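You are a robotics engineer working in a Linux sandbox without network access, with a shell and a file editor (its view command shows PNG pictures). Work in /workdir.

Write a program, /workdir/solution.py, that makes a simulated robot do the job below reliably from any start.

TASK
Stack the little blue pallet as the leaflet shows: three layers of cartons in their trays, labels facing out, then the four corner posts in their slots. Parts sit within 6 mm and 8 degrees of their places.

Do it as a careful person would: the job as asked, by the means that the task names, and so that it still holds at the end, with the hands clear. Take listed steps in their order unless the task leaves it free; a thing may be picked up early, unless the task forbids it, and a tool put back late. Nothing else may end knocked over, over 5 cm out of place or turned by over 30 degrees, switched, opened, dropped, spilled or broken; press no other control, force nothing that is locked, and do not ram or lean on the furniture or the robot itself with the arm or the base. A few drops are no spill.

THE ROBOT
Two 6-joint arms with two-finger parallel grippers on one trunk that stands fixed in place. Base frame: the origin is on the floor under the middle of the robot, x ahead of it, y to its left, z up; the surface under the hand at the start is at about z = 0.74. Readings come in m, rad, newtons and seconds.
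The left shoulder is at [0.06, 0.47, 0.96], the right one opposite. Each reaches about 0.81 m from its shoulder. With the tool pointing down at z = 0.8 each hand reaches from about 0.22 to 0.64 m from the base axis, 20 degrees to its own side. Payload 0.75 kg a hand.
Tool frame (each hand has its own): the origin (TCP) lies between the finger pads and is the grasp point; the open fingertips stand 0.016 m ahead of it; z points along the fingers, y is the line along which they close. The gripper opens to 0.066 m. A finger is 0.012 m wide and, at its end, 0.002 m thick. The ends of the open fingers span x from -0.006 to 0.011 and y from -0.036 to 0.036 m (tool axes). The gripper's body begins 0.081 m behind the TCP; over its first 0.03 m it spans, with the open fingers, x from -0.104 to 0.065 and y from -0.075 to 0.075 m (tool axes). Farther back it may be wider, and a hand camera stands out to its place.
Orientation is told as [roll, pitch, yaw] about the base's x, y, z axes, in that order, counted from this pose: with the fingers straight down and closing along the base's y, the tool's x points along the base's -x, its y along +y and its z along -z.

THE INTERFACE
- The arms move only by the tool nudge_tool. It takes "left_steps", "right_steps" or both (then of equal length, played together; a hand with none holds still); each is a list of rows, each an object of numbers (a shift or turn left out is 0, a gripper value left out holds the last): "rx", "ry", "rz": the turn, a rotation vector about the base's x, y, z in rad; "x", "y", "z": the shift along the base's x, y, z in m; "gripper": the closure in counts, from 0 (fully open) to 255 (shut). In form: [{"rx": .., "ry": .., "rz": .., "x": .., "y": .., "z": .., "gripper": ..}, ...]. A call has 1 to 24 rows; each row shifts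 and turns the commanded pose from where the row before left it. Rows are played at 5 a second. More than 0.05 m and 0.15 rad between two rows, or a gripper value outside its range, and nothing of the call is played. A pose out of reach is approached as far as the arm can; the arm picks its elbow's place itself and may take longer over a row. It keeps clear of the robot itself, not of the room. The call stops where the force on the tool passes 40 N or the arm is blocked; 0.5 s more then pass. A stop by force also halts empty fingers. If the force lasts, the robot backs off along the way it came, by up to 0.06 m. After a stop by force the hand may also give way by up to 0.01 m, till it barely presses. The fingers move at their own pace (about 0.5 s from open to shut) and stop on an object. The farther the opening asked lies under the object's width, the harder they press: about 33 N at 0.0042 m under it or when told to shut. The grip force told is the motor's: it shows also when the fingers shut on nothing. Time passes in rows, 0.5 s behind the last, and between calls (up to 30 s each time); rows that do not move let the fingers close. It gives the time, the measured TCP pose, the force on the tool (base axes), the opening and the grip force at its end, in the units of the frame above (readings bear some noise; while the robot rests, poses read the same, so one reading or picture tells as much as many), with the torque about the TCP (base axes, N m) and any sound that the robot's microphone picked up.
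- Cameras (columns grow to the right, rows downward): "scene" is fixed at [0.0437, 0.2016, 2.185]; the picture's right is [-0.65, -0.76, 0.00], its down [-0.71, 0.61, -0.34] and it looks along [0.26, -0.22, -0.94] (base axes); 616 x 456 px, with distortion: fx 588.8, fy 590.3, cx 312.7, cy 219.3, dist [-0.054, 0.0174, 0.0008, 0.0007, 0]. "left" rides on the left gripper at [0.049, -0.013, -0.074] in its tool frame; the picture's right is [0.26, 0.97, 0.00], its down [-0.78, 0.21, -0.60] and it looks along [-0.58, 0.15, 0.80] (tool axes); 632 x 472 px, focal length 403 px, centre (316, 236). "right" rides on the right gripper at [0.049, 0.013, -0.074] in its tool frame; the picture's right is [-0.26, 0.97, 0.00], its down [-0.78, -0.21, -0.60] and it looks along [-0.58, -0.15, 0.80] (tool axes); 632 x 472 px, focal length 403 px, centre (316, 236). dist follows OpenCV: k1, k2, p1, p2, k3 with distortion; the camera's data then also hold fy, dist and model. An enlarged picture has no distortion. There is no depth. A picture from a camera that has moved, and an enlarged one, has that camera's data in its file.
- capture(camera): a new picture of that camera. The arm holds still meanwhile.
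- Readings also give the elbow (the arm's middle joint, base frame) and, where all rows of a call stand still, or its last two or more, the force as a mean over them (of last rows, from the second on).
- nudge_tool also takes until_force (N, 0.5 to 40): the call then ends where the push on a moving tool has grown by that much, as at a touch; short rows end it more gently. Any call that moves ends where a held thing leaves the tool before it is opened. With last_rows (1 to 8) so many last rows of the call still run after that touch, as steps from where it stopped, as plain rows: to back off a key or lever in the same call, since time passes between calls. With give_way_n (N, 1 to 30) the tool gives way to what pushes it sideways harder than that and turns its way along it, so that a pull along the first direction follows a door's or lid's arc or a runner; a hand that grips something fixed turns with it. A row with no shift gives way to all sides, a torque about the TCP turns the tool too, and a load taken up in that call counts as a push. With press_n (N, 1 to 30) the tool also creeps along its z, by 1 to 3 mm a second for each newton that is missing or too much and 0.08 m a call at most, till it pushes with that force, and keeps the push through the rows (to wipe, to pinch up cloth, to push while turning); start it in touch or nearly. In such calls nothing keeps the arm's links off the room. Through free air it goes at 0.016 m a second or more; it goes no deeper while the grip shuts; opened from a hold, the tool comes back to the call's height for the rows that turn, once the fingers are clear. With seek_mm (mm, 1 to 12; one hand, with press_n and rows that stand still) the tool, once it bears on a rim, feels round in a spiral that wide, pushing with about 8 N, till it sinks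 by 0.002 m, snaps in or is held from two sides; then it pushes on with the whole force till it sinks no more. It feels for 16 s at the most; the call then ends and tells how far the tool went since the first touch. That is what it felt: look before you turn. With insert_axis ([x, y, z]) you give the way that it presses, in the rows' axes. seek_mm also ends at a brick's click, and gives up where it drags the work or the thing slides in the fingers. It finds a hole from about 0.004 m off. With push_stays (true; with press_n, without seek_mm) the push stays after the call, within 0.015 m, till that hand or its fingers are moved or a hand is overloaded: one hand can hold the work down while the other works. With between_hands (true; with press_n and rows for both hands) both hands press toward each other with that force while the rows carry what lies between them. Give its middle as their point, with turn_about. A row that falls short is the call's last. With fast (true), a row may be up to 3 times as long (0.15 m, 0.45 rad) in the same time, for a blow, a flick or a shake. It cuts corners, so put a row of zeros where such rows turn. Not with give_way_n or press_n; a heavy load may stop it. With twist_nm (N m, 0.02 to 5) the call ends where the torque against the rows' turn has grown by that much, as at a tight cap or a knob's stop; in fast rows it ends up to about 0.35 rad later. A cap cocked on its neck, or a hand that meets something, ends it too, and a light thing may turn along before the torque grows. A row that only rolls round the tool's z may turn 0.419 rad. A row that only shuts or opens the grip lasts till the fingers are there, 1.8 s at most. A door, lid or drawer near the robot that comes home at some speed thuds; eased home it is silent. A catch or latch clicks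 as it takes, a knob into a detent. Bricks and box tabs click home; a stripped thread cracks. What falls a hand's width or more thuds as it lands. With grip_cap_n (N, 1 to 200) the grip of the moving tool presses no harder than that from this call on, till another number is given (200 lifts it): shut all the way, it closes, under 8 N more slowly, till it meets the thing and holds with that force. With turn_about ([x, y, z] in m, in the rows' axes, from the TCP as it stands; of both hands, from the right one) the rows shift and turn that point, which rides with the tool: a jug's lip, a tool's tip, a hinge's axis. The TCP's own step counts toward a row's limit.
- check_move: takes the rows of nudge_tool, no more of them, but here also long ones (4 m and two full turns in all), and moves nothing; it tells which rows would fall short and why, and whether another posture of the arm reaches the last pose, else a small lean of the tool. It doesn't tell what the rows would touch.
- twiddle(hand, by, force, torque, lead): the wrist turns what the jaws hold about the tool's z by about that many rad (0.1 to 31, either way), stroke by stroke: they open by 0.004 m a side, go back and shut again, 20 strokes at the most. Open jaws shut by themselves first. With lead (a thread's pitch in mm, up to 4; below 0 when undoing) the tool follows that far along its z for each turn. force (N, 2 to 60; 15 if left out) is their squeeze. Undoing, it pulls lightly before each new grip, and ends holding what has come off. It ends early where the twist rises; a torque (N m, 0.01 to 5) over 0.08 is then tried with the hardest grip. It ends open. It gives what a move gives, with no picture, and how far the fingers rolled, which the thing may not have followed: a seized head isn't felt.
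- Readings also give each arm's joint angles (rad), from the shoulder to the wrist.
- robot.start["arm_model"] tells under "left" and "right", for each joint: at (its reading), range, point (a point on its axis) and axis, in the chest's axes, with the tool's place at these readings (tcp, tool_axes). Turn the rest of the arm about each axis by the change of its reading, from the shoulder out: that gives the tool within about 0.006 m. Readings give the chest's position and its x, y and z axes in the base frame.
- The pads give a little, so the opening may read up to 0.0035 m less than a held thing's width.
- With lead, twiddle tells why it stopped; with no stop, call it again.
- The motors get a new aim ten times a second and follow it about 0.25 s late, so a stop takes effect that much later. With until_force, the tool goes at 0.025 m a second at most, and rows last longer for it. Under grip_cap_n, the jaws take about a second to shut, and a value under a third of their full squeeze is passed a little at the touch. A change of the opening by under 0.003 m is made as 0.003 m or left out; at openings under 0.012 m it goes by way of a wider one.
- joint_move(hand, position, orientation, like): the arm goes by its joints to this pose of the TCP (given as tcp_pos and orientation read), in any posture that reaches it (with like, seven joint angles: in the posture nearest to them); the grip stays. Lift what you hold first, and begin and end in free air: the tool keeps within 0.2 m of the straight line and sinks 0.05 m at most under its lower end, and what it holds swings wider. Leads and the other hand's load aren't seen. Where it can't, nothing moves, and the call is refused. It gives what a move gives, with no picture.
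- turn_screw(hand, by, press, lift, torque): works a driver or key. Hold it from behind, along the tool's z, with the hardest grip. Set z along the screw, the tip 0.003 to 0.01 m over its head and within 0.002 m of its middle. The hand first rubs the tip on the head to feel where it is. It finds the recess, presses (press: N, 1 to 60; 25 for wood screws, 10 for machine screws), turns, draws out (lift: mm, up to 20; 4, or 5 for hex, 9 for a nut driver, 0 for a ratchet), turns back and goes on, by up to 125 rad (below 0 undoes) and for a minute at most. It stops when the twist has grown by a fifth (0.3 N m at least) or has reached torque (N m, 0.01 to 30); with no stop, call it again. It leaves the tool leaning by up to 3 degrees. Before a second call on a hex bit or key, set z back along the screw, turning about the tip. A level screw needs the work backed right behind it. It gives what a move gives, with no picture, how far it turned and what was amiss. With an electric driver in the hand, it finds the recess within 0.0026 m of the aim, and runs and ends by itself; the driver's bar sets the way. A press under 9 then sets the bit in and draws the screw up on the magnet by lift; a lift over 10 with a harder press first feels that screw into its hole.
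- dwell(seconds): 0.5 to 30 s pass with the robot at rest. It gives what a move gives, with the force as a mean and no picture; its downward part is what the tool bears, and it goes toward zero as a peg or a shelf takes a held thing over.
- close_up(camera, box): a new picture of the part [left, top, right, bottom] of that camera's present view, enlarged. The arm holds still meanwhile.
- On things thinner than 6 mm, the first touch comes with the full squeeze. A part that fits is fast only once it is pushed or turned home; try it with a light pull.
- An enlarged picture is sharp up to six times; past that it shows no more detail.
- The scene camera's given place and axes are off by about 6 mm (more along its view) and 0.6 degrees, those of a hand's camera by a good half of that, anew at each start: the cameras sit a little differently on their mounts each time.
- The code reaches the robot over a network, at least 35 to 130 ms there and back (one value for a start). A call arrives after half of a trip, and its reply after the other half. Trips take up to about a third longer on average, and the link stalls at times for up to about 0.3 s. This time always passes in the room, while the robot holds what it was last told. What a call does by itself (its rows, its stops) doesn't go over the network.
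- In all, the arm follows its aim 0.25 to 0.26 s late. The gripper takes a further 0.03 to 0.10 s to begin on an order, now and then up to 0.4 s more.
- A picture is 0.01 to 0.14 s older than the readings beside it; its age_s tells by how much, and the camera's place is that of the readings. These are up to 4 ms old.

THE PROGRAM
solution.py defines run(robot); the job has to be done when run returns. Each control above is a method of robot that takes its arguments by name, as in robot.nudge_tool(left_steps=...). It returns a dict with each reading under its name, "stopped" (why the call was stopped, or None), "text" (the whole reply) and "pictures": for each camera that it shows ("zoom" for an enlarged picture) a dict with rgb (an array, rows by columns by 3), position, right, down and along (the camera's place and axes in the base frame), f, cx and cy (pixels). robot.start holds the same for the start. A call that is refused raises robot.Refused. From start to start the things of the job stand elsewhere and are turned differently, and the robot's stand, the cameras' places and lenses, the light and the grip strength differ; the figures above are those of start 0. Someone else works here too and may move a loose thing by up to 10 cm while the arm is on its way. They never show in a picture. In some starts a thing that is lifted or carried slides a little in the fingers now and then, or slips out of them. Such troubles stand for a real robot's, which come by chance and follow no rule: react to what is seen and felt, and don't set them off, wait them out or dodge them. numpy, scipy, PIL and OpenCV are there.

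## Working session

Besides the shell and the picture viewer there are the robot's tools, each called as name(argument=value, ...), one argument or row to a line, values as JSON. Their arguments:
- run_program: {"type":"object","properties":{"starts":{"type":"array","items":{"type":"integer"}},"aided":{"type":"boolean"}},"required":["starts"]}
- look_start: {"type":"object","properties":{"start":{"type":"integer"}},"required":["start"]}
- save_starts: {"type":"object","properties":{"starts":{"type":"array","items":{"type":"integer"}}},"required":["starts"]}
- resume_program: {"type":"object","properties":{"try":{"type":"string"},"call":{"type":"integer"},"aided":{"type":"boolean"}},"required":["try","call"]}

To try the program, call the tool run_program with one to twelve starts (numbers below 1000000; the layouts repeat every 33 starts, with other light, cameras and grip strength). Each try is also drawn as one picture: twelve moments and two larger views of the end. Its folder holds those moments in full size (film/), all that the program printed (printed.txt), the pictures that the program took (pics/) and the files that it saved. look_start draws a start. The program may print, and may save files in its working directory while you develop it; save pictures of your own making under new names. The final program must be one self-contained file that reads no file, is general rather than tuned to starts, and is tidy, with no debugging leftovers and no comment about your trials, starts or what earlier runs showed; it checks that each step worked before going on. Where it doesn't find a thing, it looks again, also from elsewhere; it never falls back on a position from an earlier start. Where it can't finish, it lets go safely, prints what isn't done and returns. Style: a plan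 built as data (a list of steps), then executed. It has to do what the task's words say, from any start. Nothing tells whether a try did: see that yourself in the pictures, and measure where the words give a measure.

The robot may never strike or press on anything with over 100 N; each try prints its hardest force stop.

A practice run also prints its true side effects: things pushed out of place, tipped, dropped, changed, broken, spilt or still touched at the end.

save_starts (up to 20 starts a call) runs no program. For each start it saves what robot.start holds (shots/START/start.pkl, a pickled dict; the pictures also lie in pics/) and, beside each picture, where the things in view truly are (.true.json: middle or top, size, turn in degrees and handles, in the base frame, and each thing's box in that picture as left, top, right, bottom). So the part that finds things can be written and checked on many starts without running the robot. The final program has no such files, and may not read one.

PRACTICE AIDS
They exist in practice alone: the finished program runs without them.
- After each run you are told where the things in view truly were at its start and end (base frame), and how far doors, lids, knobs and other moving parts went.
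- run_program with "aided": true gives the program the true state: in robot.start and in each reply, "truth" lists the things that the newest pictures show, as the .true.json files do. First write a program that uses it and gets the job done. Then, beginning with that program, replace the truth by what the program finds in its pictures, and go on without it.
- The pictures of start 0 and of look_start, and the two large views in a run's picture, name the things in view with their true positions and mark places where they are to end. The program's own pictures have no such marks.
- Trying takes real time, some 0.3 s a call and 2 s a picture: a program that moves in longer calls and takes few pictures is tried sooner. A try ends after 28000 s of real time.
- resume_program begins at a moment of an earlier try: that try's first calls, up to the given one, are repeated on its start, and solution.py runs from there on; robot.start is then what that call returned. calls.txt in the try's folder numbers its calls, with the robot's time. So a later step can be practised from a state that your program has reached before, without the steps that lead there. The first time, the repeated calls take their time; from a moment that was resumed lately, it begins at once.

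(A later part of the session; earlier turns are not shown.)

```bash
cd /workdir; cat src/08_skills.py
```

```text
# ---------------------------------------------------------------- handling the parts

IN_HAND = np.r_[np.array([0.8, 0.5, 0.8]) * MM, np.array([0.8, 1.2, 0.8]) * DEG]
SLIDE = np.r_[np.array([3, 0.5, 3]) * MM, np.array([1, 4, 1]) * DEG]
FLEX = np.r_[np.array([0.45, 0.08, 0.45]) * MM, np.array([0.45, 0.6, 0.15]) * DEG]
SLIDES = {"tray": [(0, 0.55, 0)], "post": [(0, 0.55, 0.2), (1, 0.55, 0.2), (2.7, 0.55, 0.2), (0.5, 0.7, 0.08)],
          **dict.fromkeys(CARTONS, [(0, 0.55, 0), (1, 0.55, 0), (2.7, 0.55, 0)])}
SPLAYS = [turn(Y, angle * DEG) @ turn(X, -angle * DEG) for angle in (1.2, 0.8, 0.4, 0)]
STACKED = {"post": doubt(1.2, 1.5, 1.2, 2), **dict.fromkeys(("tray", *CARTONS), doubt(1.5, 0.3, 0.25, 1.5))}
EARLY_TOUCH = 8 * MM
POKES = np.array([(0, 0)] * 3 + [radius * np.array([np.cos(2.4 * k), np.sin(2.4 * k)])
                                 for k, radius in enumerate(np.linspace(0.7, 2, 13))]) * MM


def foot(body):
    """The lower corners of a body, in its own frame."""
    corners = body.shape.corners()
    return corners[corners[:, Z] == 0]


def pinch(body):
    """The frame of the fingertips, in that of the body between them."""
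    return inverse(body.local) @ shift(*FINGERTIP)


def grips(arm):
    return arm.opening > max(arm.grasp.width - 5 * MM, 0.6 * MM)


class Handler:
    """Picks parts up and puts them down, looking before and after."""

    def __init__(self, cell, planner):
        self.cell, self.planner = cell, planner

    def pick(self, arm, body, grasp):
        cell, planned, arm.grasp = self.cell, body.pose(), grasp
        ready = arm.reach(planned @ grasp.tool @ STAND_OFF)
        cell.travel(arm, ready, grasp.opening)
        if not cell.look(arm, body):
            self.find(arm, body)
            cell.travel(arm, ready, grasp.opening)
        if apart(body.pose(), planned) > 0.02 or not self.planner.allows(arm, body, body.pose(), grasp):
            raise Setback(f"the {body.kind} has to be taken in another way")
        tool = body.pose() @ grasp.tool
        arm.settle(tool @ STAND_OFF, 6 * MM, tries=2)
        arm.glide([tool @ shift(z=-0.03), tool])
        askew = grasp.square is not grasp.tool
        if arm.settle(tool, 1.5 * MM, tries=3) > (8 if body.kind in CARTONS else 4) * MM:
            raise Setback(f"the fingers do not get round the {body.kind}")
        if grasp.press:
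            arm.glide(raised(tool, -grasp.press), GENTLE, free=False)
        arm.grip(0)
        if not grips(arm) or arm.opening > grasp.width + (18 if askew else 2) * MM:
            raise Setback(f"the fingers did not close on the {body.kind}")
        local = inverse(arm.pose()) @ body.pose()
        if not askew or arm.opening < grasp.width - 0.8 * MM:
            local = displace(twist_of(local @ grasp.tool) * [1, 0, 1, 0, 1, 0]) @ inverse(grasp.square)
        if body in cell.load() or body.stance() and apart(body.pose(), cell.pallet.pose()) < 0.2:
            self.jostle()
        body.attach(arm, local, np.zeros(6))
        body.loosen(IN_HAND * (4 if askew else 1), pinch(body))
        arm.held, body.strayed = body, False
        arm.glide(raised(arm.pose(), HANDLING[body.kind].hover))

    def find(self, arm, body):
        """Looks from farther off, and from several sides, for a part that does not show under the hand."""
        base, before = body.column()[-1], body.pose()
        for side in slanted_sides(arm, before)[:3]:
            if self.cell.inspect(arm, body, sides=[side]):
                return
            if base.lost or apart(body.pose(), before) > 0.01:
                break
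        else:
            self.cell.lose(body)
        raise Setback(f"the {body.kind} is not where it should be")

    def measure_load(self, view, body):
        """Tries ever larger slides in the fingers, each with its own demands on the edges' share and support."""
        body.loosen(FLEX, pinch(body))
        for slide, share, support in SLIDES[body.kind]:
            covariance = self.cell.belief.covariance.copy()
            body.loosen(slide * SLIDE, pinch(body))
            if self.cell.measure(view, body, max_reach=130, least_share=share, least_support=support):
                return True
            self.cell.belief.covariance = covariance
        return False

    def check_load(self, arm):
        """Measures how the load sits in the fingers, and what else shows. Returns the parts found."""
        body, view = arm.held, arm.photograph()
        if not grips(arm):
            raise Setback(f"the {body.kind} has slipped out of the fingers")
        found = [body] * self.measure_load(view, body) + self.cell.review(view)
        self.cell.study(view, found)
        return found

    def holding(self, arm, target):
        """The tool pose that puts the load at a target."""
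        return target @ inverse(arm.held.local)

    def bring(self, arm, target, tolerance, tries=4):
        """Moves the load until its foot is within a tolerance of a pose."""
        arm.settle(self.holding(arm, target), tolerance, carry(arm.held.local, foot(arm.held)), tries)

    def offsets(self, arm, target):
        return carry(arm.held.pose(), foot(arm.held)) - carry(target, foot(arm.held))

    def sink(self, arm, target, press=0.0):
        """Moves the load gently down to a pose, or a little past it; tells how high above the pose it stays."""
        arm.glide(self.holding(arm, raised(target, -press)), GENTLE, free=False)
        return self.offsets(arm, target)[:, Z].mean()

    def lower(self, arm, target, tolerances=()):
        """Brings the load all but to rest, anew for each tolerance that it misses; tells how high it stays."""
        for tolerance in (*tolerances, np.inf):
            for press in (0,) if arm.held.kind == "post" else (0, 2 * MM, 4 * MM):
                height = self.sink(arm, target, press)
                if height < 1.5 * MM:
                    break
            if height > 1.5 * MM or norm(self.offsets(arm, target)[:, :2], axis=1).max() < tolerance:
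                return height
            arm.glide(raised(arm.pose(), 0.003), GENTLE)

    def land(self, arm, target, tolerances=()):
        """Lowers the load; if it touches down early, does so again to that height, so that the arm is not strained."""
        height = self.lower(arm, target, tolerances)
        if 1.5 * MM < height < EARLY_TOUCH:
            arm.glide(raised(arm.pose(), 0.004), GENTLE)
            self.lower(arm, raised(target, height), tolerances)
        if height > EARLY_TOUCH:
            raise Setback(f"something is under the {arm.held.kind}")

    def release(self, arm, support, target):
        """Opens the fingers, draws back and looks at the part."""
        body = arm.held
        resting = target if body.kind == "post" and support else levelled(body.pose(), target)
        if body.kind == "tray" and support:
            resting = support.nearest_twin(resting)
        arm.grip(arm.grasp.opening)
        arm.held = None
        if support is None:
            body.attach(None, resting, ON_TABLE)
        else:
            body.attach(support, inverse(support.pose()) @ resting, STACKED[body.kind])
        arm.glide(arm.pose() @ STAND_OFF)
        if not self.cell.look(arm, body):
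            self.find(arm, body)

    def check_room(self, arm, target):
        if not self.planner.allows(arm, arm.held, target, present_grasp(arm.held)):
            raise Setback(f"the hand has no room with the {arm.held.kind} held like this")

    def set_down(self, arm, spot):
        self.check_room(arm, spot)
        self.cell.travel(arm, arm.reach(self.holding(arm, raised(spot, HANDLING[arm.held.kind].hover))))
        self.check_load(arm)
        self.check_room(arm, spot)
        self.bring(arm, raised(spot, 0.008), 3 * MM, 2)
        self.land(arm, spot)
        self.release(arm, None, spot)

    def let_go(self, arm):
        """The last resort: lowers the load until it meets something, and opens the fingers."""
        for _ in range(40):
            if self.sink(arm, raised(arm.held.pose(), -0.008)) > 0.005:
                break
        arm.grip(min(arm.opening + 0.014, WIDE_OPEN))
        self.cell.lose(arm.held)
        arm.held = None
        arm.glide(arm.pose() @ STAND_OFF)

    def jostle(self, force=1.0):
        """Allows for the pallet and its top layer having been nudged."""
        self.cell.pallet.loosen(force * doubt(0.3, 0, 0, 0.15))
        for body in self.cell.top_layer():
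            body.loosen(force * doubt(0.5, 0.05, 0.05, 0.4))

    def approach(self, arm, target):
        """Carries the load to above the stack, so that the stack shows beside it, and checks both."""
        body, tool = arm.held, self.holding(arm, target)
        side = np.sign(0.01 * HANDS[arm.hand] - body.local[Y, 3])
        across = (self.cell.pallet.pose() - tool @ shift(y=0.03 * side))[:2, 3]
        steps = np.array([shift(*share * across, height) for share, height in grid((1, 0.7, 0.3, 0), (0.1, 0.07))])
        joints, reached = arm.solve(steps @ tool)
        reached &= self.cell.clearance(arm, joints, self.cell.obstacles()) > 0.012
        for goal in joints[reached][::3]:
            self.cell.travel(arm, goal)
            found = self.check_load(arm)
            if any(part is not body for part in found):
                break
        else:
            if reached.any():
                raise Setback("the stack does not show where it should be")
        self.check_room(arm, target)

    def stack_tray(self, arm, support, seat):
        def goal(height):
            return self.cell.pallet.pose() @ raised(seat, height)

        self.approach(arm, goal(0))
        self.cell.travel(arm, arm.reach(self.holding(arm, goal(0.04))))
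        arm.glide(self.holding(arm, goal(0.008)))
        self.check_load(arm)
        try:
            self.land(arm, goal(0), np.array([0.7, 0.8, 0.9, 1.1, 1.4]) * MM)
        finally:
            self.jostle()
        self.release(arm, support, goal(0))

    def stack_carton(self, arm, tray, seat):
        """Comes down outside the neighbours and moves in to pass the tray's rim. The carton ends halfway between
        its place in the tray and its place over the pallet."""
        carton, local = arm.held, raised(seat, -tray.seat()[Z, 3])

        def goal(height, outward=0.0):
            return tray.pose() @ shift(*outward * np.sign(seat[:2, 3]), height) @ local

        def home():
            return between(goal(0), levelled(self.cell.pallet.pose() @ seat, goal(0)), 2)[0]

        self.approach(arm, goal(0))
        self.cell.travel(arm, arm.reach(self.holding(arm, goal(0.052, 0.006))))
        arm.glide([self.holding(arm, goal(height, 0.006)) for height in (0.045, 0.021)])
        for inward in (1.2 * MM, 2.8 * MM, 4.5 * MM):
            if carton not in self.check_load(arm):
                raise Setback("the carton does not sit in the fingers as it should")
            self.bring(arm, goal(0.018, -inward), 1.5 * MM, 3)
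            if self.sink(arm, goal(0.005, -inward)) < 3.5 * MM and self.lower(arm, home(), [2 * MM]) < 4 * MM:
                self.jostle()
                return self.release(arm, tray, home())
            arm.glide(raised(arm.pose(), 0.012))
            self.jostle(4)
        raise Setback("the carton does not go down")

    def insert_post(self, arm, pallet, seat):
        """Pokes in a widening ring until the foot goes into its slot. The top leans away from the trays meanwhile."""
        post = arm.held

        def goal(height, aside=(0.0, 0.0), splay=SPLAYS[-1]):
            return pallet.pose() @ seat @ shift(*aside, (DECK - SLOT_FLOOR) * MM + height) @ splay

        def widest_splay(slack):
            return first(splay for splay in SPLAYS
                         if self.planner.allows(arm, post, goal(-0.022, splay=splay), present_grasp(post), slack))

        for pokes in np.array_split(POKES, 3):
            ready = [goal(0.011, (out, out), splay) for out in (0.012, 0.008, 0.004, 0.002) for splay in SPLAYS[::3]]
            self.cell.travel(arm, arm.reach(*(self.holding(arm, pose) for pose in ready)))
            found = self.check_load(arm)
            splay = first(map(widest_splay, (0.002, 0.006)))
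            if post not in found or len(found) < 2 or splay is None:
                raise Setback("the post cannot be lined up with its slot")
            if any(self.poke(arm, functools.partial(goal, aside=aside, splay=splay)) for aside in pokes):
                self.sink(arm, pallet.pose() @ seat, 0.002)
                self.jostle()
                return self.release(arm, pallet, pallet.pose() @ seat)
        raise Setback("the post does not find its slot")

    def poke(self, arm, goal):
        """Lines a post's foot up by eye and tries whether it goes in; lifts it again if not."""
        for _ in range(3):
            self.bring(arm, goal(0.004), 0.6 * MM, 2)
            self.check_load(arm)
            if norm(self.offsets(arm, goal(0)).mean(0)[:2]) < 0.8 * MM:
                break
        if self.sink(arm, goal(0), 0.005) < -0.002 and self.sink(arm, goal(0), 0.013) < -0.008:
            return True
        arm.glide(raised(arm.pose(), 0.004 - min(self.offsets(arm, goal(0))[:, Z].mean(), 0)), GENTLE)
        self.jostle()
        self.check_load(arm)
        return False

    def drag(self, stroke):
        """Presses the fingertips lightly on top of a body and draws it along."""
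        cell, (_, arm, body, tools, opening) = self.cell, stroke
        start = body.pose()
        cell.travel(arm, arm.reach(raised(tools[0], 0.04)), max(opening, 0.04))
        if not cell.look(arm, body):
            self.find(arm, body)
            cell.travel(arm, arm.reach(raised(tools[0], 0.04)), max(opening, 0.04))
        if apart(body.pose(), start) > 0.012:
            raise Setback(f"the {body.kind} is not where it was")
        tools = shift(*(body.pose() - start)[:3, 3]) @ tools
        arm.glide(raised(tools[0], 0.012), opening=opening)
        arm.glide([raised(tools[0], 0.004), raised(tools[0], -DRAG_PRESS)], free=False)
        arm.glide(raised(tools, -DRAG_PRESS), 0.012, free=False)
        body.attach(None, shift(*(arm.pose() - tools[0])[:2, 3]) @ body.pose(), doubt(10, 0.3, 0.15, 12))
        arm.rise(0.04)
        if not cell.inspect(arm, body, 0.28):
            cell.lose(body)
            raise Setback(f"the {body.kind} did not follow the hand")
```

```bash
cd /workdir; for s in 3131 3137 3210 3244 3279 3316 3352 3388 3423 3497; do echo == $s; grep -E 'SETBACK|TRACKED|SOUND|SUMMARY' runs/033_start$s/log.txt | cut -c1-150; done
```

```text
== 3131
  77.5 c35 SETBACK the brown has to be taken in another way
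 825.3 c500 SETBACK something is under the brown
1378.3 c825 SETBACK a pose is out of the right arm's reach
1456.0 c866 SUMMARY t0.4 b1.6 b2.2 b2.1 b1.3 t0.5 y1.6 y2.1 y1.4 y2.3 t1.1 b1.4 b1.5 b0.9 b1.8 p2.5 p2.5 p2.7 p2.6
== 3137
 165.8 c84 SETBACK the right arm was stopped: stopped in row 6 (right hand): the held thing left the tool; the commanded pose is now the measured one
 202.5 c98 TRACKED tray3 st1 at [ 0.49 -0.15  0.77] up [-0.35 -0.01  0.93] lab 0.0/0.0 | true layer tr off 3 tilt 21
 210.4 c103 SETBACK the tray is not where it should be
 643.4 c357 SETBACK the right arm was stopped: stopped in row 6 (right hand): the held thing left the tool; the commanded pose is now the measured one
 679.0 c372 TRACKED yellow7 st0 at [ 0.54 -0.49  0.76] up [ 0. -0.  1.] lab 0.0/0.0 | true small ca off 5 tilt 0
1050.8 c573 SETBACK the right arm was stopped: stopped in row 7 (right hand): the held thing left the tool; the commanded pose is now the measured one
1089.7 c587 TRACKED brown11 st0 at [0.3  0.05 0.76] up [ 0. -0.  1.] lab 0.0/0.0 | true small ca off 2 tilt 0
1472.6 c809 SUMMARY t0.6 b2.4 b2.7 b1.2 b1.9 t1.3 y3.1 y2.1 y1.0 y1.2 t1.0 b1.3 b0.9 b1.7 b1.4 p2.3 p2.1 p2.4 p1.0
== 3210
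 175.7 c85 SETBACK the fingers did not close on the tray
1273.4 c708 SUMMARY t1.1 b3.1 b3.8 b2.5 b0.8 t1.1 y0.5 y1.1 y2.3 y1.4 t0.3 b0.9 b1.7 b1.3 b1.4 p2.4 p2.6 p1.6 p1.0
== 3244
1148.6 c652 SUMMARY t0.7 b3.0 b2.4 b0.4 b1.6 t0.2 y1.6 y1.5 y1.9 y1.6 t0.5 b1.6 b1.9 b2.3 b0.7 p2.3 p2.2 p2.4 p2.1
== 3279
1182.2 c657 SETBACK the fingers do not get round the post
1345.1 c752 SUMMARY t0.6 b2.4 b2.9 b0.7 b1.9 t0.6 y1.5 y2.2 y2.2 y0.3 t0.6 b1.4 b0.7 b2.9 b1.7 p2.7 p2.6 p2.3 p1.6
== 3316
 533.8 c302 SETBACK the right arm was stopped: stopped in row 7 (right hand): the held thing left the tool; the commanded pose is now the measured one
 574.3 c318 TRACKED yellow8 st0 at [ 0.41 -0.5   0.76] up [-0. -0.  1.] lab 0.0/0.0 | true small ca off 3 tilt 0
 642.7 c353 SETBACK the yellow has to be taken in another way
 942.3 c525 SETBACK the left arm was stopped: stopped in row 5 (left hand): the held thing left the tool; the commanded pose is now the measured one
 974.1 c539 TRACKED brown14 st0 at [0.44 0.3  0.76] up [-0. -0.  1.] lab 0.0/0.0 | true small ca off 3 tilt 0
1002.1 c551 SETBACK the left arm was stopped: stopped in row 6 (left hand): the held thing left the tool; the commanded pose is now the measured one
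1040.5 c565 TRACKED brown14 st0 at [0.44 0.3  0.76] up [-0.  0.  1.] lab 0.0/0.0 | true small ca off 4 tilt 0
1289.6 c701 SETBACK the right arm finds no clear way
1506.1 c840 SUMMARY t0.8 b2.0 b2.4 b2.5 b1.3 t1.3 y1.0 y2.2 y2.7 y0.6 t1.4 b2.4 b1.2 b2.8 b2.5 p2.3 p2.3 p2.2 p2.3
== 3352
 534.1 c311 SETBACK the yellow has to be taken in another way
1200.8 c701 SUMMARY t0.6 b1.7 b2.5 b0.7 b1.7 t0.4 y2.1 y1.6 y2.2 y2.3 t0.8 b0.4 b1.0 b1.5 b0.5 p2.3 p2.0 p2.4 p2.5
== 3388
 154.7 c76 SETBACK the right arm was stopped: stopped in row 5 (right hand): the held thing left the tool; the commanded pose is now the measured one
 191.3 c90 TRACKED tray3 st1 at [ 0.52 -0.25  0.77] up [-0.26  0.01  0.96] lab 0.0/0.0 | true layer tr off 8 tilt 15
 282.8 c152 SETBACK the brown has to be taken in another way
1108.1 c638 SUMMARY t1.0 b2.7 b1.3 b2.0 b2.7 t1.4 y1.9 y2.0 y1.0 y1.6 t0.5 b1.5 b1.0 b0.7 b1.6 p2.4 p2.1 p2.3 p1.3
== 3423
 254.8 c137 SETBACK the brown has to be taken in another way
1210.1 c704 SUMMARY t1.2 b0.6 b4.5 b3.5 b1.3 t1.0 y3.2 y0.9 y2.1 y0.6 t0.8 b0.7 b1.5 b0.8 b0.8 p2.7 p2.4 p2.2 p1.9
== 3497
 225.8 c113 SETBACK the right arm was stopped: stopped in row 7 (right hand): the held thing left the tool; the commanded pose is now the measured one
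 259.2 c127 TRACKED brown10 st0 at [ 0.43 -0.47  0.76] up [-0. -0.  1.] lab 0.0/0.0 | true small ca off 3 tilt 0
 302.8 c145 SETBACK the brown has to be taken in another way
1114.0 c581 SETBACK the left arm was stopped: stopped in row 11 (left hand): the held thing left the tool; the commanded pose is now the measured one
1148.9 c595 TRACKED brown11 st0 at [0.5  0.43 0.76] up [-0.  0.  1.] lab 0.0/0.0 | true small ca off 2 tilt 0
1318.0 c684 SETBACK the fingers do not get round the post
1487.1 c784 SUMMARY t1.5 b1.9 b1.6 b0.9 b0.6 t0.8 y1.4 y0.2 y0.8 y2.2 t0.9 b1.2 b1.7 b2.3 b2.1 p2.6 p1.7 p2.1 p0.7
```

```bash
cd /workdir; grep -n "while " src/*.py | grep -v '"""'; awk '$1>1119 && $1<1200' runs/033_start3175/log.txt | cut -c1-210; grep -n "def devrun" -A32 dev/hook.py
```

```text
1125.5 c646 VIEW 184 cam right
1125.5 c646     post21    NO sh 0.94 su 0.03 L 237 chi  0.5 [-0.03 -0.03 -0.02  0.01 -0.13  0.02]
1125.5 c646     post21    NO sh 0.94 su 0.03 L 237 chi  0.2 [ 0.06 -0.13  0.03  0.   -0.17  0.01]
1125.5 c646     post21    NO sh 0.94 su 0.03 L 237 chi  0.5 [-0.02 -0.03 -0.02  0.01 -0.13  0.02]
1128.0 c648 VIEW 185 cam right
1128.0 c648     post21    ok sh 0.85 su 0.32 L 431 chi  1.0 [-0.12  0.23  0.35  0.04 -0.14 -0.02]
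1128.0 c648     rack2     ok sh 0.94 su 0.82 L 403 chi  1.3 [ 0.23  0.27  0.29  0.03 -0.01 -0.12]
1128.0 c648     leaflet1  ok sh 1.00 su 1.00 L 165 chi  1.6 [ 0.55 -0.07  0.37  0.   -0.02  0.  ]
1138.8 c655   gap 1.9
1138.8 c655 SETDOWN [ 0.58 -0.55]
1144.1 c658 VIEW 186 cam right
1144.1 c658     post21    ok sh 1.00 su 1.00 L 201 chi  0.4 [ 1.56  0.07  0.01 -0.   -0.53 -0.09]
1144.1 c658     rack2     ok sh 1.00 su 1.00 L 182 chi  3.4 [-0.83  0.09 -0.26 -0.05  0.05 -0.07]
1147.9 c660     sink 1.1 [-0.09  0.93]
1150.7 c663 VIEW 187 cam right
1150.7 c663     post21    NO sh 0.89 su 0.03 L 247 chi  0.1 [-0.26 -0.41  0.06  0.    0.04  0.07]
1150.7 c663     post21    NO sh 0.89 su 0.03 L 240 chi  0.1 [-0.3  -0.57  0.08 -0.01  0.06 -0.05]
1150.7 c663     post21    NO sh 0.89 su 0.03 L 247 chi  0.1 [-0.26 -0.41  0.06  0.    0.04  0.07]
1150.7 c663     rack2     ok sh 1.00 su 1.00 L 111 chi  1.6 [-0.53  0.01 -0.21 -0.04  0.05 -0.07]
1153.0 c665 VIEW 188 cam right
1153.0 c665     post21    ok sh 0.87 su 0.44 L 472 chi  3.7 [ 0.03 -0.72  0.39 -0.34  0.18  0.04]
1153.0 c665     rack2     ok sh 1.00 su 1.00 L 351 chi  0.6 [ 0.23 -0.07  0.25  0.04 -0.02 -0.1 ]
1153.0 c665     leaflet1  ok sh 0.56 su 0.51 L 309 chi  3.4 [ 0.47 -0.41 -0.23  0.16  0.09  0.06]
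1153.0 c665   released post21 [-0.24  0.64  0.13 -0.18  0.11 -0.04]
1153.0 c666 VIEW 189 cam scene
1153.0 c666     pallet0   ok sh 0.85 su 0.76 L 512 chi  0.1 [-0.06  0.02  0.01 -0.   -0.01  0.01]
1153.0 c666     brown11   ok sh 0.74 su 0.71 L 473 chi  0.0 [-0.02  0.01 -0.   -0.01  0.01 -0.02]
1153.0 c666     brown12   ok sh 0.90 su 0.66 L 422 chi  0.1 [ 0.   -0.07  0.02  0.02  0.01 -0.  ]
1153.0 c666     brown16   ok sh 0.97 su 0.93 L 487 chi  0.1 [-0.09 -0.04 -0.01  0.01 -0.01  0.  ]
1153.0 c666     post19    ok sh 0.66 su 0.22 L 422 chi  0.1 [-0.01  0.05 -0.02 -0.    0.04  0.  ]
1153.0 c666     tray5     ok sh 0.60 su 0.50 L 616 chi  0.1 [-0.04  0.06  0.   -0.01  0.01  0.04]
1153.0 c666     brown15   ok sh 0.96 su 0.93 L 464 chi  0.0 [ 0.03 -0.02 -0.    0.01  0.01  0.01]
1153.0 c666     post20    ok sh 0.87 su 0.83 L 648 chi  0.8 [ 0.07  0.11  0.36 -0.11  0.04 -0.  ]
1153.0 c666     tray3     NO sh 0.46 su 0.48 L 616 chi  0.1 [ 0.05  0.02 -0.01  0.    0.01  0.  ]
1153.0 c666     tray4     ok sh 0.97 su 0.93 L 591 chi  0.1 [ 0.04  0.05 -0.01 -0.01  0.02  0.03]
1153.0 c666     leaflet1  ok sh 1.00 su 1.00 L 1311 chi  0.0 [-0.01  0.    0.    0.   -0.   -0.02]
1153.0 c666     rack2     ok sh 1.00 su 1.00 L 600 chi  0.1 [-0.08 -0.03 -0.    0.   -0.02 -0.02]
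1153.0 c666     post21    ok sh 1.00 su 1.00 L 585 chi  0.4 [-0.14 -0.27  0.11  0.03  0.02 -0.04]
1153.0 c666 PICK right post21 [ 0.57 -0.56] tilt 12 
1160.0 c669 VIEW 190 cam right
1160.0 c669     post21    ok sh 0.91 su 0.54 L 487 chi  1.1 [ 0.15  0.02  0.24  0.11 -0.17 -0.05]
1166.4 c673   gap 1.9
1170.8 c675 VIEW 191 cam right
1170.8 c675     post21    ok sh 0.97 su 0.51 L 340 chi  0.3 [-0.21  0.24  0.4   0.19  0.01 -0.1 ]
1170.8 c675     pallet0   NO sh 0.18 su 0.04 L 203 chi  0.6 [ 0.01 -0.34  0.19  0.02 -0.04 -0.03]
1170.8 c675     pallet0   ok sh 0.61 su 0.36 L 261 chi  1.2 [ 3.19  0.77  0.3   0.13 -0.14 -0.44]
1170.8 c675     brown11   NO sh 0.35 su 0.01 L  81 chi  4.3 [-0.9  -0.33 -0.18  0.01 -0.02 -0.02]
1170.8 c675     brown12   NO sh 0.00 su 0.02 L  60 chi  0.0 [-0.  0.  0.  0. -0. -0.]
1170.8 c675     tray5     NO sh 0.42 su 0.26 L 351 chi  1.2 [ 0.15  0.11  0.17  0.01 -0.03 -0.22]
1170.8 c675     tray3     NO sh 0.63 su 0.07 L 204 chi  1.5 [-0.55 -0.11  0.11  0.02  0.01  0.04]
1170.8 c675     brown14   NO sh 0.19 su 0.17 L  62 chi  1.3 [-0.73 -0.06  0.04  0.01  0.04  0.  ]
1170.8 c675     tray4     NO sh 0.47 su 0.07 L 227 chi  6.9 [-1.2  -0.37 -0.02  0.03  0.06  0.15]
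1170.8 c675     post19    NO sh 0.49 su 0.16 L 115 chi  1.4 [ 0.65  0.14  0.04 -0.01 -0.01 -0.06]
1170.8 c675     pallet0   NO sh 0.18 su 0.04 L 203 chi  0.6 [ 0.01 -0.34  0.19  0.02 -0.04 -0.03]
1170.8 c675     brown12   NO sh 0.00 su 0.02 L  60 chi  0.0 [-0.  0.  0.  0. -0.  0.]
1170.8 c675     tray5     NO sh 0.42 su 0.26 L 351 chi  1.2 [ 0.15  0.11  0.17  0.01 -0.03 -0.22]
1170.8 c675     brown11   NO sh 0.38 su 0.01 L  81 chi  4.4 [-0.91 -0.33 -0.19  0.01 -0.03 -0.02]
1170.8 c675     tray3     NO sh 0.63 su 0.07 L 204 chi  1.5 [-0.55 -0.11  0.11  0.02  0.01  0.04]
1170.8 c675     post19    NO sh 0.49 su 0.16 L 115 chi  1.4 [ 0.65  0.14  0.04 -0.01 -0.01 -0.06]
1170.8 c675     brown14   NO sh 0.19 su 0.17 L  62 chi  1.3 [-0.73 -0.06  0.04  0.01  0.04  0.  ]
1170.8 c675     tray4     NO sh 0.47 su 0.07 L 227 chi  6.9 [-1.2  -0.37 -0.02  0.03  0.06  0.15]
1170.8 c675 SETBACK the post cannot be lined up with its slot
1174.0 c676 SETDOWN [ 0.56 -0.23]
1185.4 c680 VIEW 192 cam right
1185.4 c680     post21    NO sh 0.17 su 0.03 L 333 chi  6.6 [-1.33  0.1   0.76  0.5   0.2   0.17]
1185.4 c680     post21    ok sh 0.84 su 0.19 L 371 chi  5.2 [ 0.21 24.19  4.05  8.66 -0.19  0.07]
1185.4 c680     post21    ok sh 0.84 su 0.19 L 371 chi  0.8 [ 0.22 24.19  4.04  8.66 -0.2   0.06]
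1185.4 c680     post21    NO sh 0.37 su 0.05 L 355 chi  9.6 [-2.79 14.65  2.49  5.4   0.83  0.01]
1189.2 c682     sink 1.2 [-2.17  0.34]
1192.6 c685 VIEW 193 cam right
1192.6 c685     post21    NO sh 0.00 su 0.00 L 486 chi  0.0 [ 0.  0.  0.  0. -0. -0.]
1192.6 c685     post21    NO sh 0.00 su 0.00 L 486 chi  0.0 [-0.  0.  0. -0. -0.  0.]
1192.6 c685     post21    NO sh 0.00 su 0.00 L 486 chi  0.0 [-0.  0.  0. -0. -0.  0.]
1192.6 c685 LOSE post21
1192.6 c685     brown15   ok sh 0.85 su 0.54 L 131 chi  4.6 [-0.22 -0.73  0.76  0.11 -0.02 -0.01]
1192.6 c685     tray3     ok sh 0.57 su 0.48 L 113 chi  0.8 [-0.   -0.37  0.    0.03 -0.01 -0.  ]
1192.6 c685     tray4     NO sh 0.49 su 0.38 L 126 chi  0.6 [ 0.02 -0.28  0.02  0.03 -0.01  0.  ]
1196.2 c687 VIEW 194 cam right
1196.2 c687     pallet0   ok sh 1.00 su 1.00 L  96 chi  0.4 [-0.31 -0.07 -0.18  0.04  0.04 -0.06]
1196.2 c687     brown15   ok sh 0.71 su 0.35 L  91 chi  0.6 [ 0.02  0.2   0.01 -0.02 -0.   -0.1 ]
1196.2 c687     post18    NO sh 0.36 su 0.00 L  89 chi  0.1 [-0.   -0.01  0.02  0.07 -0.    0.01]
1196.2 c687     tray5     NO sh 0.51 su 0.30 L 110 chi  0.5 [-0.   -0.24  0.   -0.   -0.   -0.08]
1196.2 c687     tray4     ok sh 0.81 su 0.75 L  78 chi  1.0 [-0.17  0.18 -0.16  0.06  0.04  0.03]
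1196.2 c687     leaflet1  ok sh 1.00 su 1.00 L 825 chi  1.1 [-0.12  0.24  0.11  0.03 -0.03  0.16]
1196.2 c687 SETBACK the post is not where it should be
1199.4 c689 VIEW 195 cam right
1199.4 c689     pallet0   ok sh 0.76 su 0.67 L 242 chi  0.9 [ 0.39 -0.26  0.1   0.   -0.03 -0.04]
1199.4 c689     brown15   NO sh 0.24 su 0.02 L 540 chi  5.0 [ 0.05 -0.5  -0.53  0.06 -0.06  0.08]
1199.4 c689     brown15   ok sh 0.75 su 0.39 L 517 chi  2.7 [ 7.19 -2.48 -0.18  0.14 -0.17 -2.61]
1199.4 c689     brown16   NO sh 0.80 su 0.15 L 531 chi  3.4 [-1.24 -3.14 -0.21  0.06 -0.03 -0.8 ]
1199.4 c689     brown11   ok sh 0.86 su 0.72 L 469 chi  4.1 [ 2.91 -0.17 -0.28  0.19 -0.05 -0.88]
1199.4 c689     brown12   ok sh 0.98 su 0.83 L 490 chi  2.2 [-0.13 -0.3  -0.38 -0.02  0.15 -0.31]
1199.4 c689     tray5     NO sh 0.53 su 0.25 L 376 chi  0.4 [ 0.12  0.05 -0.02 -0.02  0.    0.12]
1199.4 c689     tray3     ok sh 0.87 su 0.54 L  99 chi  4.5 [ 1.19 -0.33  0.05 -0.01 -0.   -0.24]
1199.4 c689     tray4     ok sh 0.78 su 0.52 L 167 chi  1.8 [-0.51 -0.   -0.03 -0.    0.01 -0.28]
1199.4 c689     post18    NO sh 0.44 su 0.25 L 215 chi  0.1 [ 0.21 -0.05  0.01  0.01 -0.03 -0.07]
1199.4 c689     post18    NO sh 0.43 su 0.28 L 216 chi  1.3 [ 2.64 -1.68  0.08  0.04 -0.18 -4.87]
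1199.4 c689     post20    NO sh 0.53 su 0.26 L 302 chi 10.2 [-0.31  0.7   0.07 -0.47  0.12  0.37]
1199.4 c689     brown16   NO sh 0.76 su 0.18 L 590 chi  1.1 [ 0.34  0.09 -0.07  0.03 -0.01  0.18]
1199.4 c689     tray5     NO sh 0.55 su 0.23 L 356 chi  0.4 [ 0.14  0.04 -0.02 -0.02 -0.    0.11]
1199.4 c689     post20    NO sh 0.53 su 0.26 L 302 chi 10.6 [-0.32  0.72  0.07 -0.48  0.12  0.37]
1199.4 c689     post18    NO sh 0.44 su 0.25 L 215 chi  0.1 [ 0.21 -0.05  0.01  0.01 -0.03 -0.07]
1199.4 c689     leaflet1  ok sh 1.00 su 1.00 L 288 chi  0.3 [-0.09  0.09 -0.09 -0.03  0.01  0.06]
90:def devrun(robot,body,seconds):
91-    global _LOG
92-    _LOG=open('log.txt','w'); _dog(seconds); _install(); _STATE['truth']=robot.start.get('truth'); t=_time.time()
93-    try: body(_Robot(robot))
94-    except Exception: log(_tb.format_exc()); print(_tb.format_exc()[-600:])
95-    _flush()
96-    if _STATE['cell']: report(_STATE['cell'])
97-    print('real %.0f s, cpu %.0f s, %d pictures'%(_time.time()-t,_time.process_time(),_STATE['pics']))
```

```bash
cd /workdir; cat src/05_arm.py
```

```text
# ---------------------------------------------------------------- moving a soft arm

SAG = np.array([[0, -0.2, -0.5, 0, -0.1, 0], [0, -0.11, 0, 0, 0, 0]]) * DEG
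FRICTION = np.array([[0.13, 0.35, 0.42, 0.13, 0.12, 0.14], [0, 0.06, 0, 0, 0, 0]]) * DEG
ROW_SHIFT, ROW_TURN, CALL_ROWS = 0.049, 0.148, 24
BRISK, CAREFUL, GENTLE = 0.044, 0.018, 0.007
PARKED = np.array([-0.68, -0.27, 1.81, 0, 1.61, 0])
DRAWN_IN = np.array([0.7, -1.0, 2.4, 0, 1.4, 0])
RISES = np.array([[0, -1, 0, 0, 0.8, 0], [0, -1, 0, 0, 0, 0], [0, -1, 0.8, 0, 0.2, 0]])
HOISTS = grid((0, -0.04, 0.04), (0, -0.04, 0.04), (0.09, 0.16))


class Arm(Node):
    """An arm: its node holds the offsets between the joints' readings and their true angles.

    Its parent is the true place of the shoulder; the camera's mount and what it holds are its children.
    """

    def __init__(self, belief, robot, hand):
        self.robot, self.hand, self.offsets = robot, hand, np.zeros(6)
        shoulder = Node(belief, None, SHOULDERS[hand], doubt(5, 3, 0.35, 0.2))
        super().__init__(belief, shoulder, None, np.full(6, 2.2 * DEG))
        self.mount = Node(belief, self, camera_mount(hand), doubt(4, 4, 0.4, 0.4))
        self.camera = Node(belief, self.mount, shift(), doubt(0.15, 0.15, 0.03, 0.03))
        self.read(robot.start)
        self.aim, self.adrift = tool_pose(hand, self.reading), True
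        self.extra_lag = np.zeros((2, 6))
        self.held = self.grasp = self.mat_tint = None

    def joints(self):
        return self.reading + self.offsets

    def frames(self, joints):
        return link_frames(self.hand, joints, self.parent.local)

    def pose(self):
        return self.frames(self.joints())[-1]

    def own_twists(self):
        return np.array([adjoint(frame)[:, 3 + axis] * (HANDS[self.hand] if axis == Z else 1)
                         for frame, (axis, _) in zip(self.frames(self.joints()), JOINTS)]).T

    def correct(self, step):
        self.offsets = self.offsets + step

    def solve(self, tools, reach=REACH):
        """True joint angles for tool poses, and which of the poses can be reached."""
        joints, span = solve_joints(self.hand, SHOULDERS[self.hand] @ inverse(self.parent.local) @ tools)
        return joints, (span < reach) & ((joints > JOINT_LOW) & (joints < JOINT_HIGH)).all(-1)

    def reach(self, *tools):
        """True joint angles for the first of some tool poses that is within reach."""
        joints, reached = self.solve(np.array(tools), FULL_STRETCH)
        if not reached.any():
            raise Setback(f"a pose is out of the {self.hand} arm's reach")
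        return joints[reached.argmax()]

    def balls(self, joints, opening, load=None):
        """Centres and radii of balls that cover the arm and a load, given as points in the tool frame."""
        frames = self.frames(joints)
        points = np.vstack([*finger_points(opening)] + ([] if load is None else [load]))
        hand = np.vstack([np.c_[points, np.zeros(len(points))], hand_balls(self.hand)])
        link = grid((0,), (0,), np.linspace(0, 0.3, 7))
        centres = [carry(frames[-1], hand[:, :3]), carry(frames[1], link), carry(frames[2], link)]
        return np.concatenate(centres, -2), np.r_[hand[:, 3], np.full(2 * len(link), 0.042)]

    def load(self):
        return None if self.held is None else carry(self.held.local, OUTLINES[self.held.kind])

    def read(self, reply):
        rotation = Rotation.from_euler("xyz", reply[self.hand + "_orientation"]).as_matrix()
        self.reading = solve_joints(self.hand, compose(rotation, reply[self.hand + "_tcp_pos"]) @ DOWN)[0]
        self.opening = reply[self.hand + "_finger_gap"]

    def lag(self, reading, direction):
        """How far the motors' aim must lead the joints, for directions of travel from -1 to 1."""
        frames, shoulder = link_frames(self.hand, reading), SHOULDERS[self.hand]
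        torque = 8 * apart(frames[2], shoulder) + 12 * apart(frames[3], shoulder)
        terms = np.stack([np.ones_like(torque), torque], -1)
        learned = (self.extra_lag[0] * (1 - direction) + self.extra_lag[1] * (1 + direction)) / 2
        return terms @ SAG + terms @ FRICTION * direction + learned

    def play(self, aims, opening=None):
        rows = []
        for aim in aims:
            move = aim[:3, 3] - self.aim[:3, 3]
            spin = Rotation.from_matrix(aim[:3, :3] @ self.aim[:3, :3].T).as_rotvec()
            parts = int(max(norm(move) / ROW_SHIFT, norm(spin) / ROW_TURN)) + 1
            values = np.round(np.r_[move, spin] / parts, 9).tolist()
            rows += [dict(zip(("x", "y", "z", "rx", "ry", "rz"), values)) for _ in range(parts)]
            self.aim = aim
        if opening is not None:
            rows = rows or [{}]
            rows[0]["gripper"] = 255 if opening == 0 else float(np.clip((66.2 - opening / MM) / 0.26, 0, 255))
        calls = -(-len(rows) // CALL_ROWS)
        for part in np.array_split(np.array(rows), calls):
            reply = self.robot.nudge_tool(**{self.hand + "_steps": list(part)})
            self.read(reply)
            if reply["stopped"]:
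                self.aim, self.adrift = tool_pose(self.hand, self.reading), True
                raise Setback(f"the {self.hand} arm was stopped: {reply['stopped']}")

    def grip(self, opening):
        self.play([], opening)

    def follow(self, waypoints, pace=BRISK, opening=None, free=True):
        """Goes through true joint angles, leading each joint by its lag, and relaxes at the end."""
        if self.adrift:
            self.anchor()
        corners = np.vstack([self.reading, np.reshape(waypoints, (-1, 6)) - self.offsets])
        fine = np.vstack([np.linspace(a, b, 8, endpoint=False) for a, b in zip(corners, corners[1:])] + [corners[-1]])
        tools = tool_pose(self.hand, fine)
        turns = Rotation.from_matrix(tools[1:, :3, :3] @ tools[:-1, :3, :3].transpose(0, 2, 1)).magnitude()
        effort = np.maximum(norm(np.diff(tools[:, :3, 3], axis=0), axis=1), turns * ROW_SHIFT / ROW_TURN) / pace
        progress = np.r_[0, np.cumsum(effort + 1e-9)]
        speeds = [0.6] + [1] * int(np.ceil(progress[-1] - 1.3)) + [0.5, 0.2] if progress[-1] > 0.5 else [1]
        marks = np.cumsum(speeds) / np.sum(speeds) * progress[-1]
        path = np.array([np.interp(marks, progress, joint) for joint in fine.T]).T
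        directions = [np.zeros(6)]
        for move in np.diff(np.vstack([self.reading, path]), axis=0):
            directions.append(np.clip(directions[-1] + move / (0.08 * DEG), -1, 1))
        last = directions[-1]
        path, directions = np.vstack([path, path[-1], path[-1]]), np.array(directions[1:] + [last, 0 * last])
        self.play(tool_pose(self.hand, path + self.lag(path, directions)), opening)
        self.adrift |= free and norm((tools[-1] - tool_pose(self.hand, self.reading))[:3, 3]) > 0.012
        if free and not self.adrift:
            short = np.clip(path[-1] - self.reading, -0.7 * DEG, 0.7 * DEG)
            self.extra_lag = np.clip(self.extra_lag + 0.3 * short * [last < -0.99, last > 0.99], -2 * DEG, 2 * DEG)

    def anchor(self):
        """Makes the commanded pose known again, without moving the arm."""
        reading = self.reading + self.lag(self.reading, 0)
        self.aim = tool_pose(self.hand, reading)
        angles = Rotation.from_matrix((self.aim @ DOWN)[:3, :3]).as_euler("xyz")
        try:
            self.read(self.robot.joint_move(hand=self.hand, position=self.aim[:3, 3].tolist(),
                                            orientation=angles.tolist(), like=np.insert(reading, 2, 0).tolist()))
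            self.adrift = False
        except self.robot.Refused:
            self.aim = tool_pose(self.hand, self.reading)

    def glide(self, tools, pace=CAREFUL, opening=None, free=True):
        """Goes in straight lines through tool poses."""
        corners = [self.pose(), *np.reshape(tools, (-1, 4, 4))]
        for tool in corners[1:]:
            self.reach(tool)
        line = np.concatenate([between(a, b, 3) for a, b in zip(corners, corners[1:])])
        self.follow(self.solve(line)[0], pace, opening, free)

    def rise(self, height):
        """Goes straight up or, at full stretch, up about the shoulder."""
        joints, reached = self.solve(shift(z=height) @ self.pose(), FULL_STRETCH)
        self.follow(joints if reached else self.joints() + RISES[0] * height / 0.5, CAREFUL)

    def miss(self, tool, points):
        return norm(carry(self.pose(), points) - carry(tool, points), axis=1).max()

    def settle(self, tool, tolerance, points=FINGERTIP[None], tries=4):
        """Corrects the pose until points of the tool frame are within a tolerance of their places."""
        for _ in range(tries):
            if self.miss(tool, points) < tolerance:
                break
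            self.glide(tool)
        return self.miss(tool, points)

    def photograph(self):
        picture = self.robot.capture(camera=self.hand)["pictures"][self.hand]
        rotation = (camera_pose(picture) @ inverse(camera_mount(self.hand)))[:3, :3]
        self.reading = solve_joints(self.hand, compose(rotation, tool_pose(self.hand, self.reading)[:3, 3]))[0]
        self.loosen(np.full(6, 0.02 * DEG))
        self.camera.attach(self.mount, shift(), doubt(0.15, 0.15, 0.03, 0.03))
        view = View(picture, self.camera)
        for finger in finger_points(self.opening):
            view.hide_hull(carry(self.pose(), finger), 10)
        self.mat_tint = view.mat_tint() if self.mat_tint is None else self.mat_tint
        view.classify(self.mat_tint)
        return view
```

```bash
cd /workdir; f(){ awk -v a=$2 -v b=$3 '$1>a && $1<b' runs/033_start$1/log.txt | grep -E "$4" | cut -c1-150; echo; }; f 3131 1355 1420 'STEP|PICK|SET|sink|gap|post|settle'|grep -vE 'post(18|19|20|21) +(ok|NO)' ; f 3316 1250 1360 'STEP|PICK|SET|sink|gap|settle'; f 3279 1160 1210 'STEP|PICK|SET|sink|gap|settle|post2. +(ok|NO)'|head -30; f 3497 1295 1345 'STEP|PICK|SET|sink|gap|settle'; sed -n '650,660p' runs/033_start3279/calls.txt | cut -c1-250
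```

```text
1376.8 c823     sink 5.7 [4.58 0.78]
1378.3 c825 SETBACK a pose is out of the right arm's reach
1381.9 c826 SETDOWN [ 0.43 -0.25]
1390.6 c831     sink 0.9 [-0.18 -1.57]
1393.6 c834   released post21 [-0.35 -1.79  0.09  0.02 -0.1  -0.07]
1400.9 c839 PICK right post21 [ 0.43 -0.27] tilt 18 
1414.6 c845   gap 1.9

1264.3 c685     sink -1.7 [ 0.98 -0.31]
1265.9 c686     sink 0.5 [1.12 1.52]
1272.7 c691 STEP post 1
1272.7 c692 PICK right post19 [ 0.5  -0.34] tilt 12 
1287.6 c700   gap 1.9
1289.6 c701 SETBACK the right arm finds no clear way
1289.6 c701 SETDOWN [ 0.41 -0.5 ]
1298.8 c705     sink 1.4 [ 3.46 -0.69]
1306.5 c711 PICK right post18 [ 0.55 -0.35] tilt 12 
1320.4 c718   gap 1.9
1344.7 c732     sink 1.5 [ 7.17 -3.66]
1351.8 c738     sink -7.9 [1.95 1.53]
1353.3 c739     sink -15.1 [1.   2.34]
1355.1 c740     sink 1.7 [6.5  0.56]

1161.1 c643     sink -5.2 [0.73 0.07]
1163.0 c644     sink -13.3 [1.65 0.3 ]
1164.8 c645     sink 2.6 [-2.5  -1.25]
1167.9 c648     post20    ok sh 0.76 su 0.61 L 423 chi  1.5 [-0.66 -0.58  1.55  0.16 -0.22  0.01]
1170.8 c650     post20    ok sh 0.86 su 0.56 L 331 chi  0.2 [-0.03 -0.05  0.14 -0.    0.09 -0.2 ]
1170.8 c650 STEP post 3
1170.8 c651     post21    ok sh 0.92 su 0.81 L 422 chi  0.1 [ 0.01  0.01  0.02 -0.02  0.03  0.02]
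1170.8 c651 PICK right post18 [ 0.64 -0.39] tilt 12 ROUGH
1176.0 c653     post21    ok sh 0.92 su 0.66 L 367 chi  2.0 [-0.12 -0.07 -0.42  0.05 -0.12 -0.11]
1182.2 c657 SETBACK the fingers do not get round the post
1186.5 c660     post20    ok sh 0.93 su 0.87 L 301 chi  0.1 [-0.02 -0.06 -0.   -0.05 -0.01 -0.01]
1191.5 c662     post20    ok sh 0.83 su 0.67 L 118 chi  1.3 [0.02 0.03 0.72 0.07 0.11 0.07]
1191.5 c663     post21    ok sh 0.92 su 0.81 L 422 chi  0.1 [ 0.02  0.01  0.02 -0.01  0.04  0.02]
1191.5 c663 PICK right post18 [ 0.64 -0.39] tilt 18 
1196.0 c665     post21    ok sh 0.90 su 0.64 L 349 chi  1.4 [-0.17 -0.03 -0.15  0.06 -0.1  -0.28]
1204.9 c671   gap 1.7
1204.9 c671 SETDOWN [ 0.48 -0.3 ]

1299.8 c674 STEP post 2
1299.8 c675 PICK right post21 [ 0.66 -0.35] tilt 12 
1318.0 c684 SETBACK the fingers do not get round the post
1324.7 c689 PICK right post20 [ 0.6  -0.35] tilt 0 
1337.0 c695   gap 1.8

650 1171.0 s capture
651 1171.9 s close_up
652 1176.0 s nudge_tool
653 1176.1 s capture
654 1178.3 s nudge_tool
655 1179.6 s nudge_tool
656 1180.8 s nudge_tool
657 1182.2 s nudge_tool
658 1183.0 s nudge_tool
659 1186.5 s nudge_tool
660 1186.6 s capture
```

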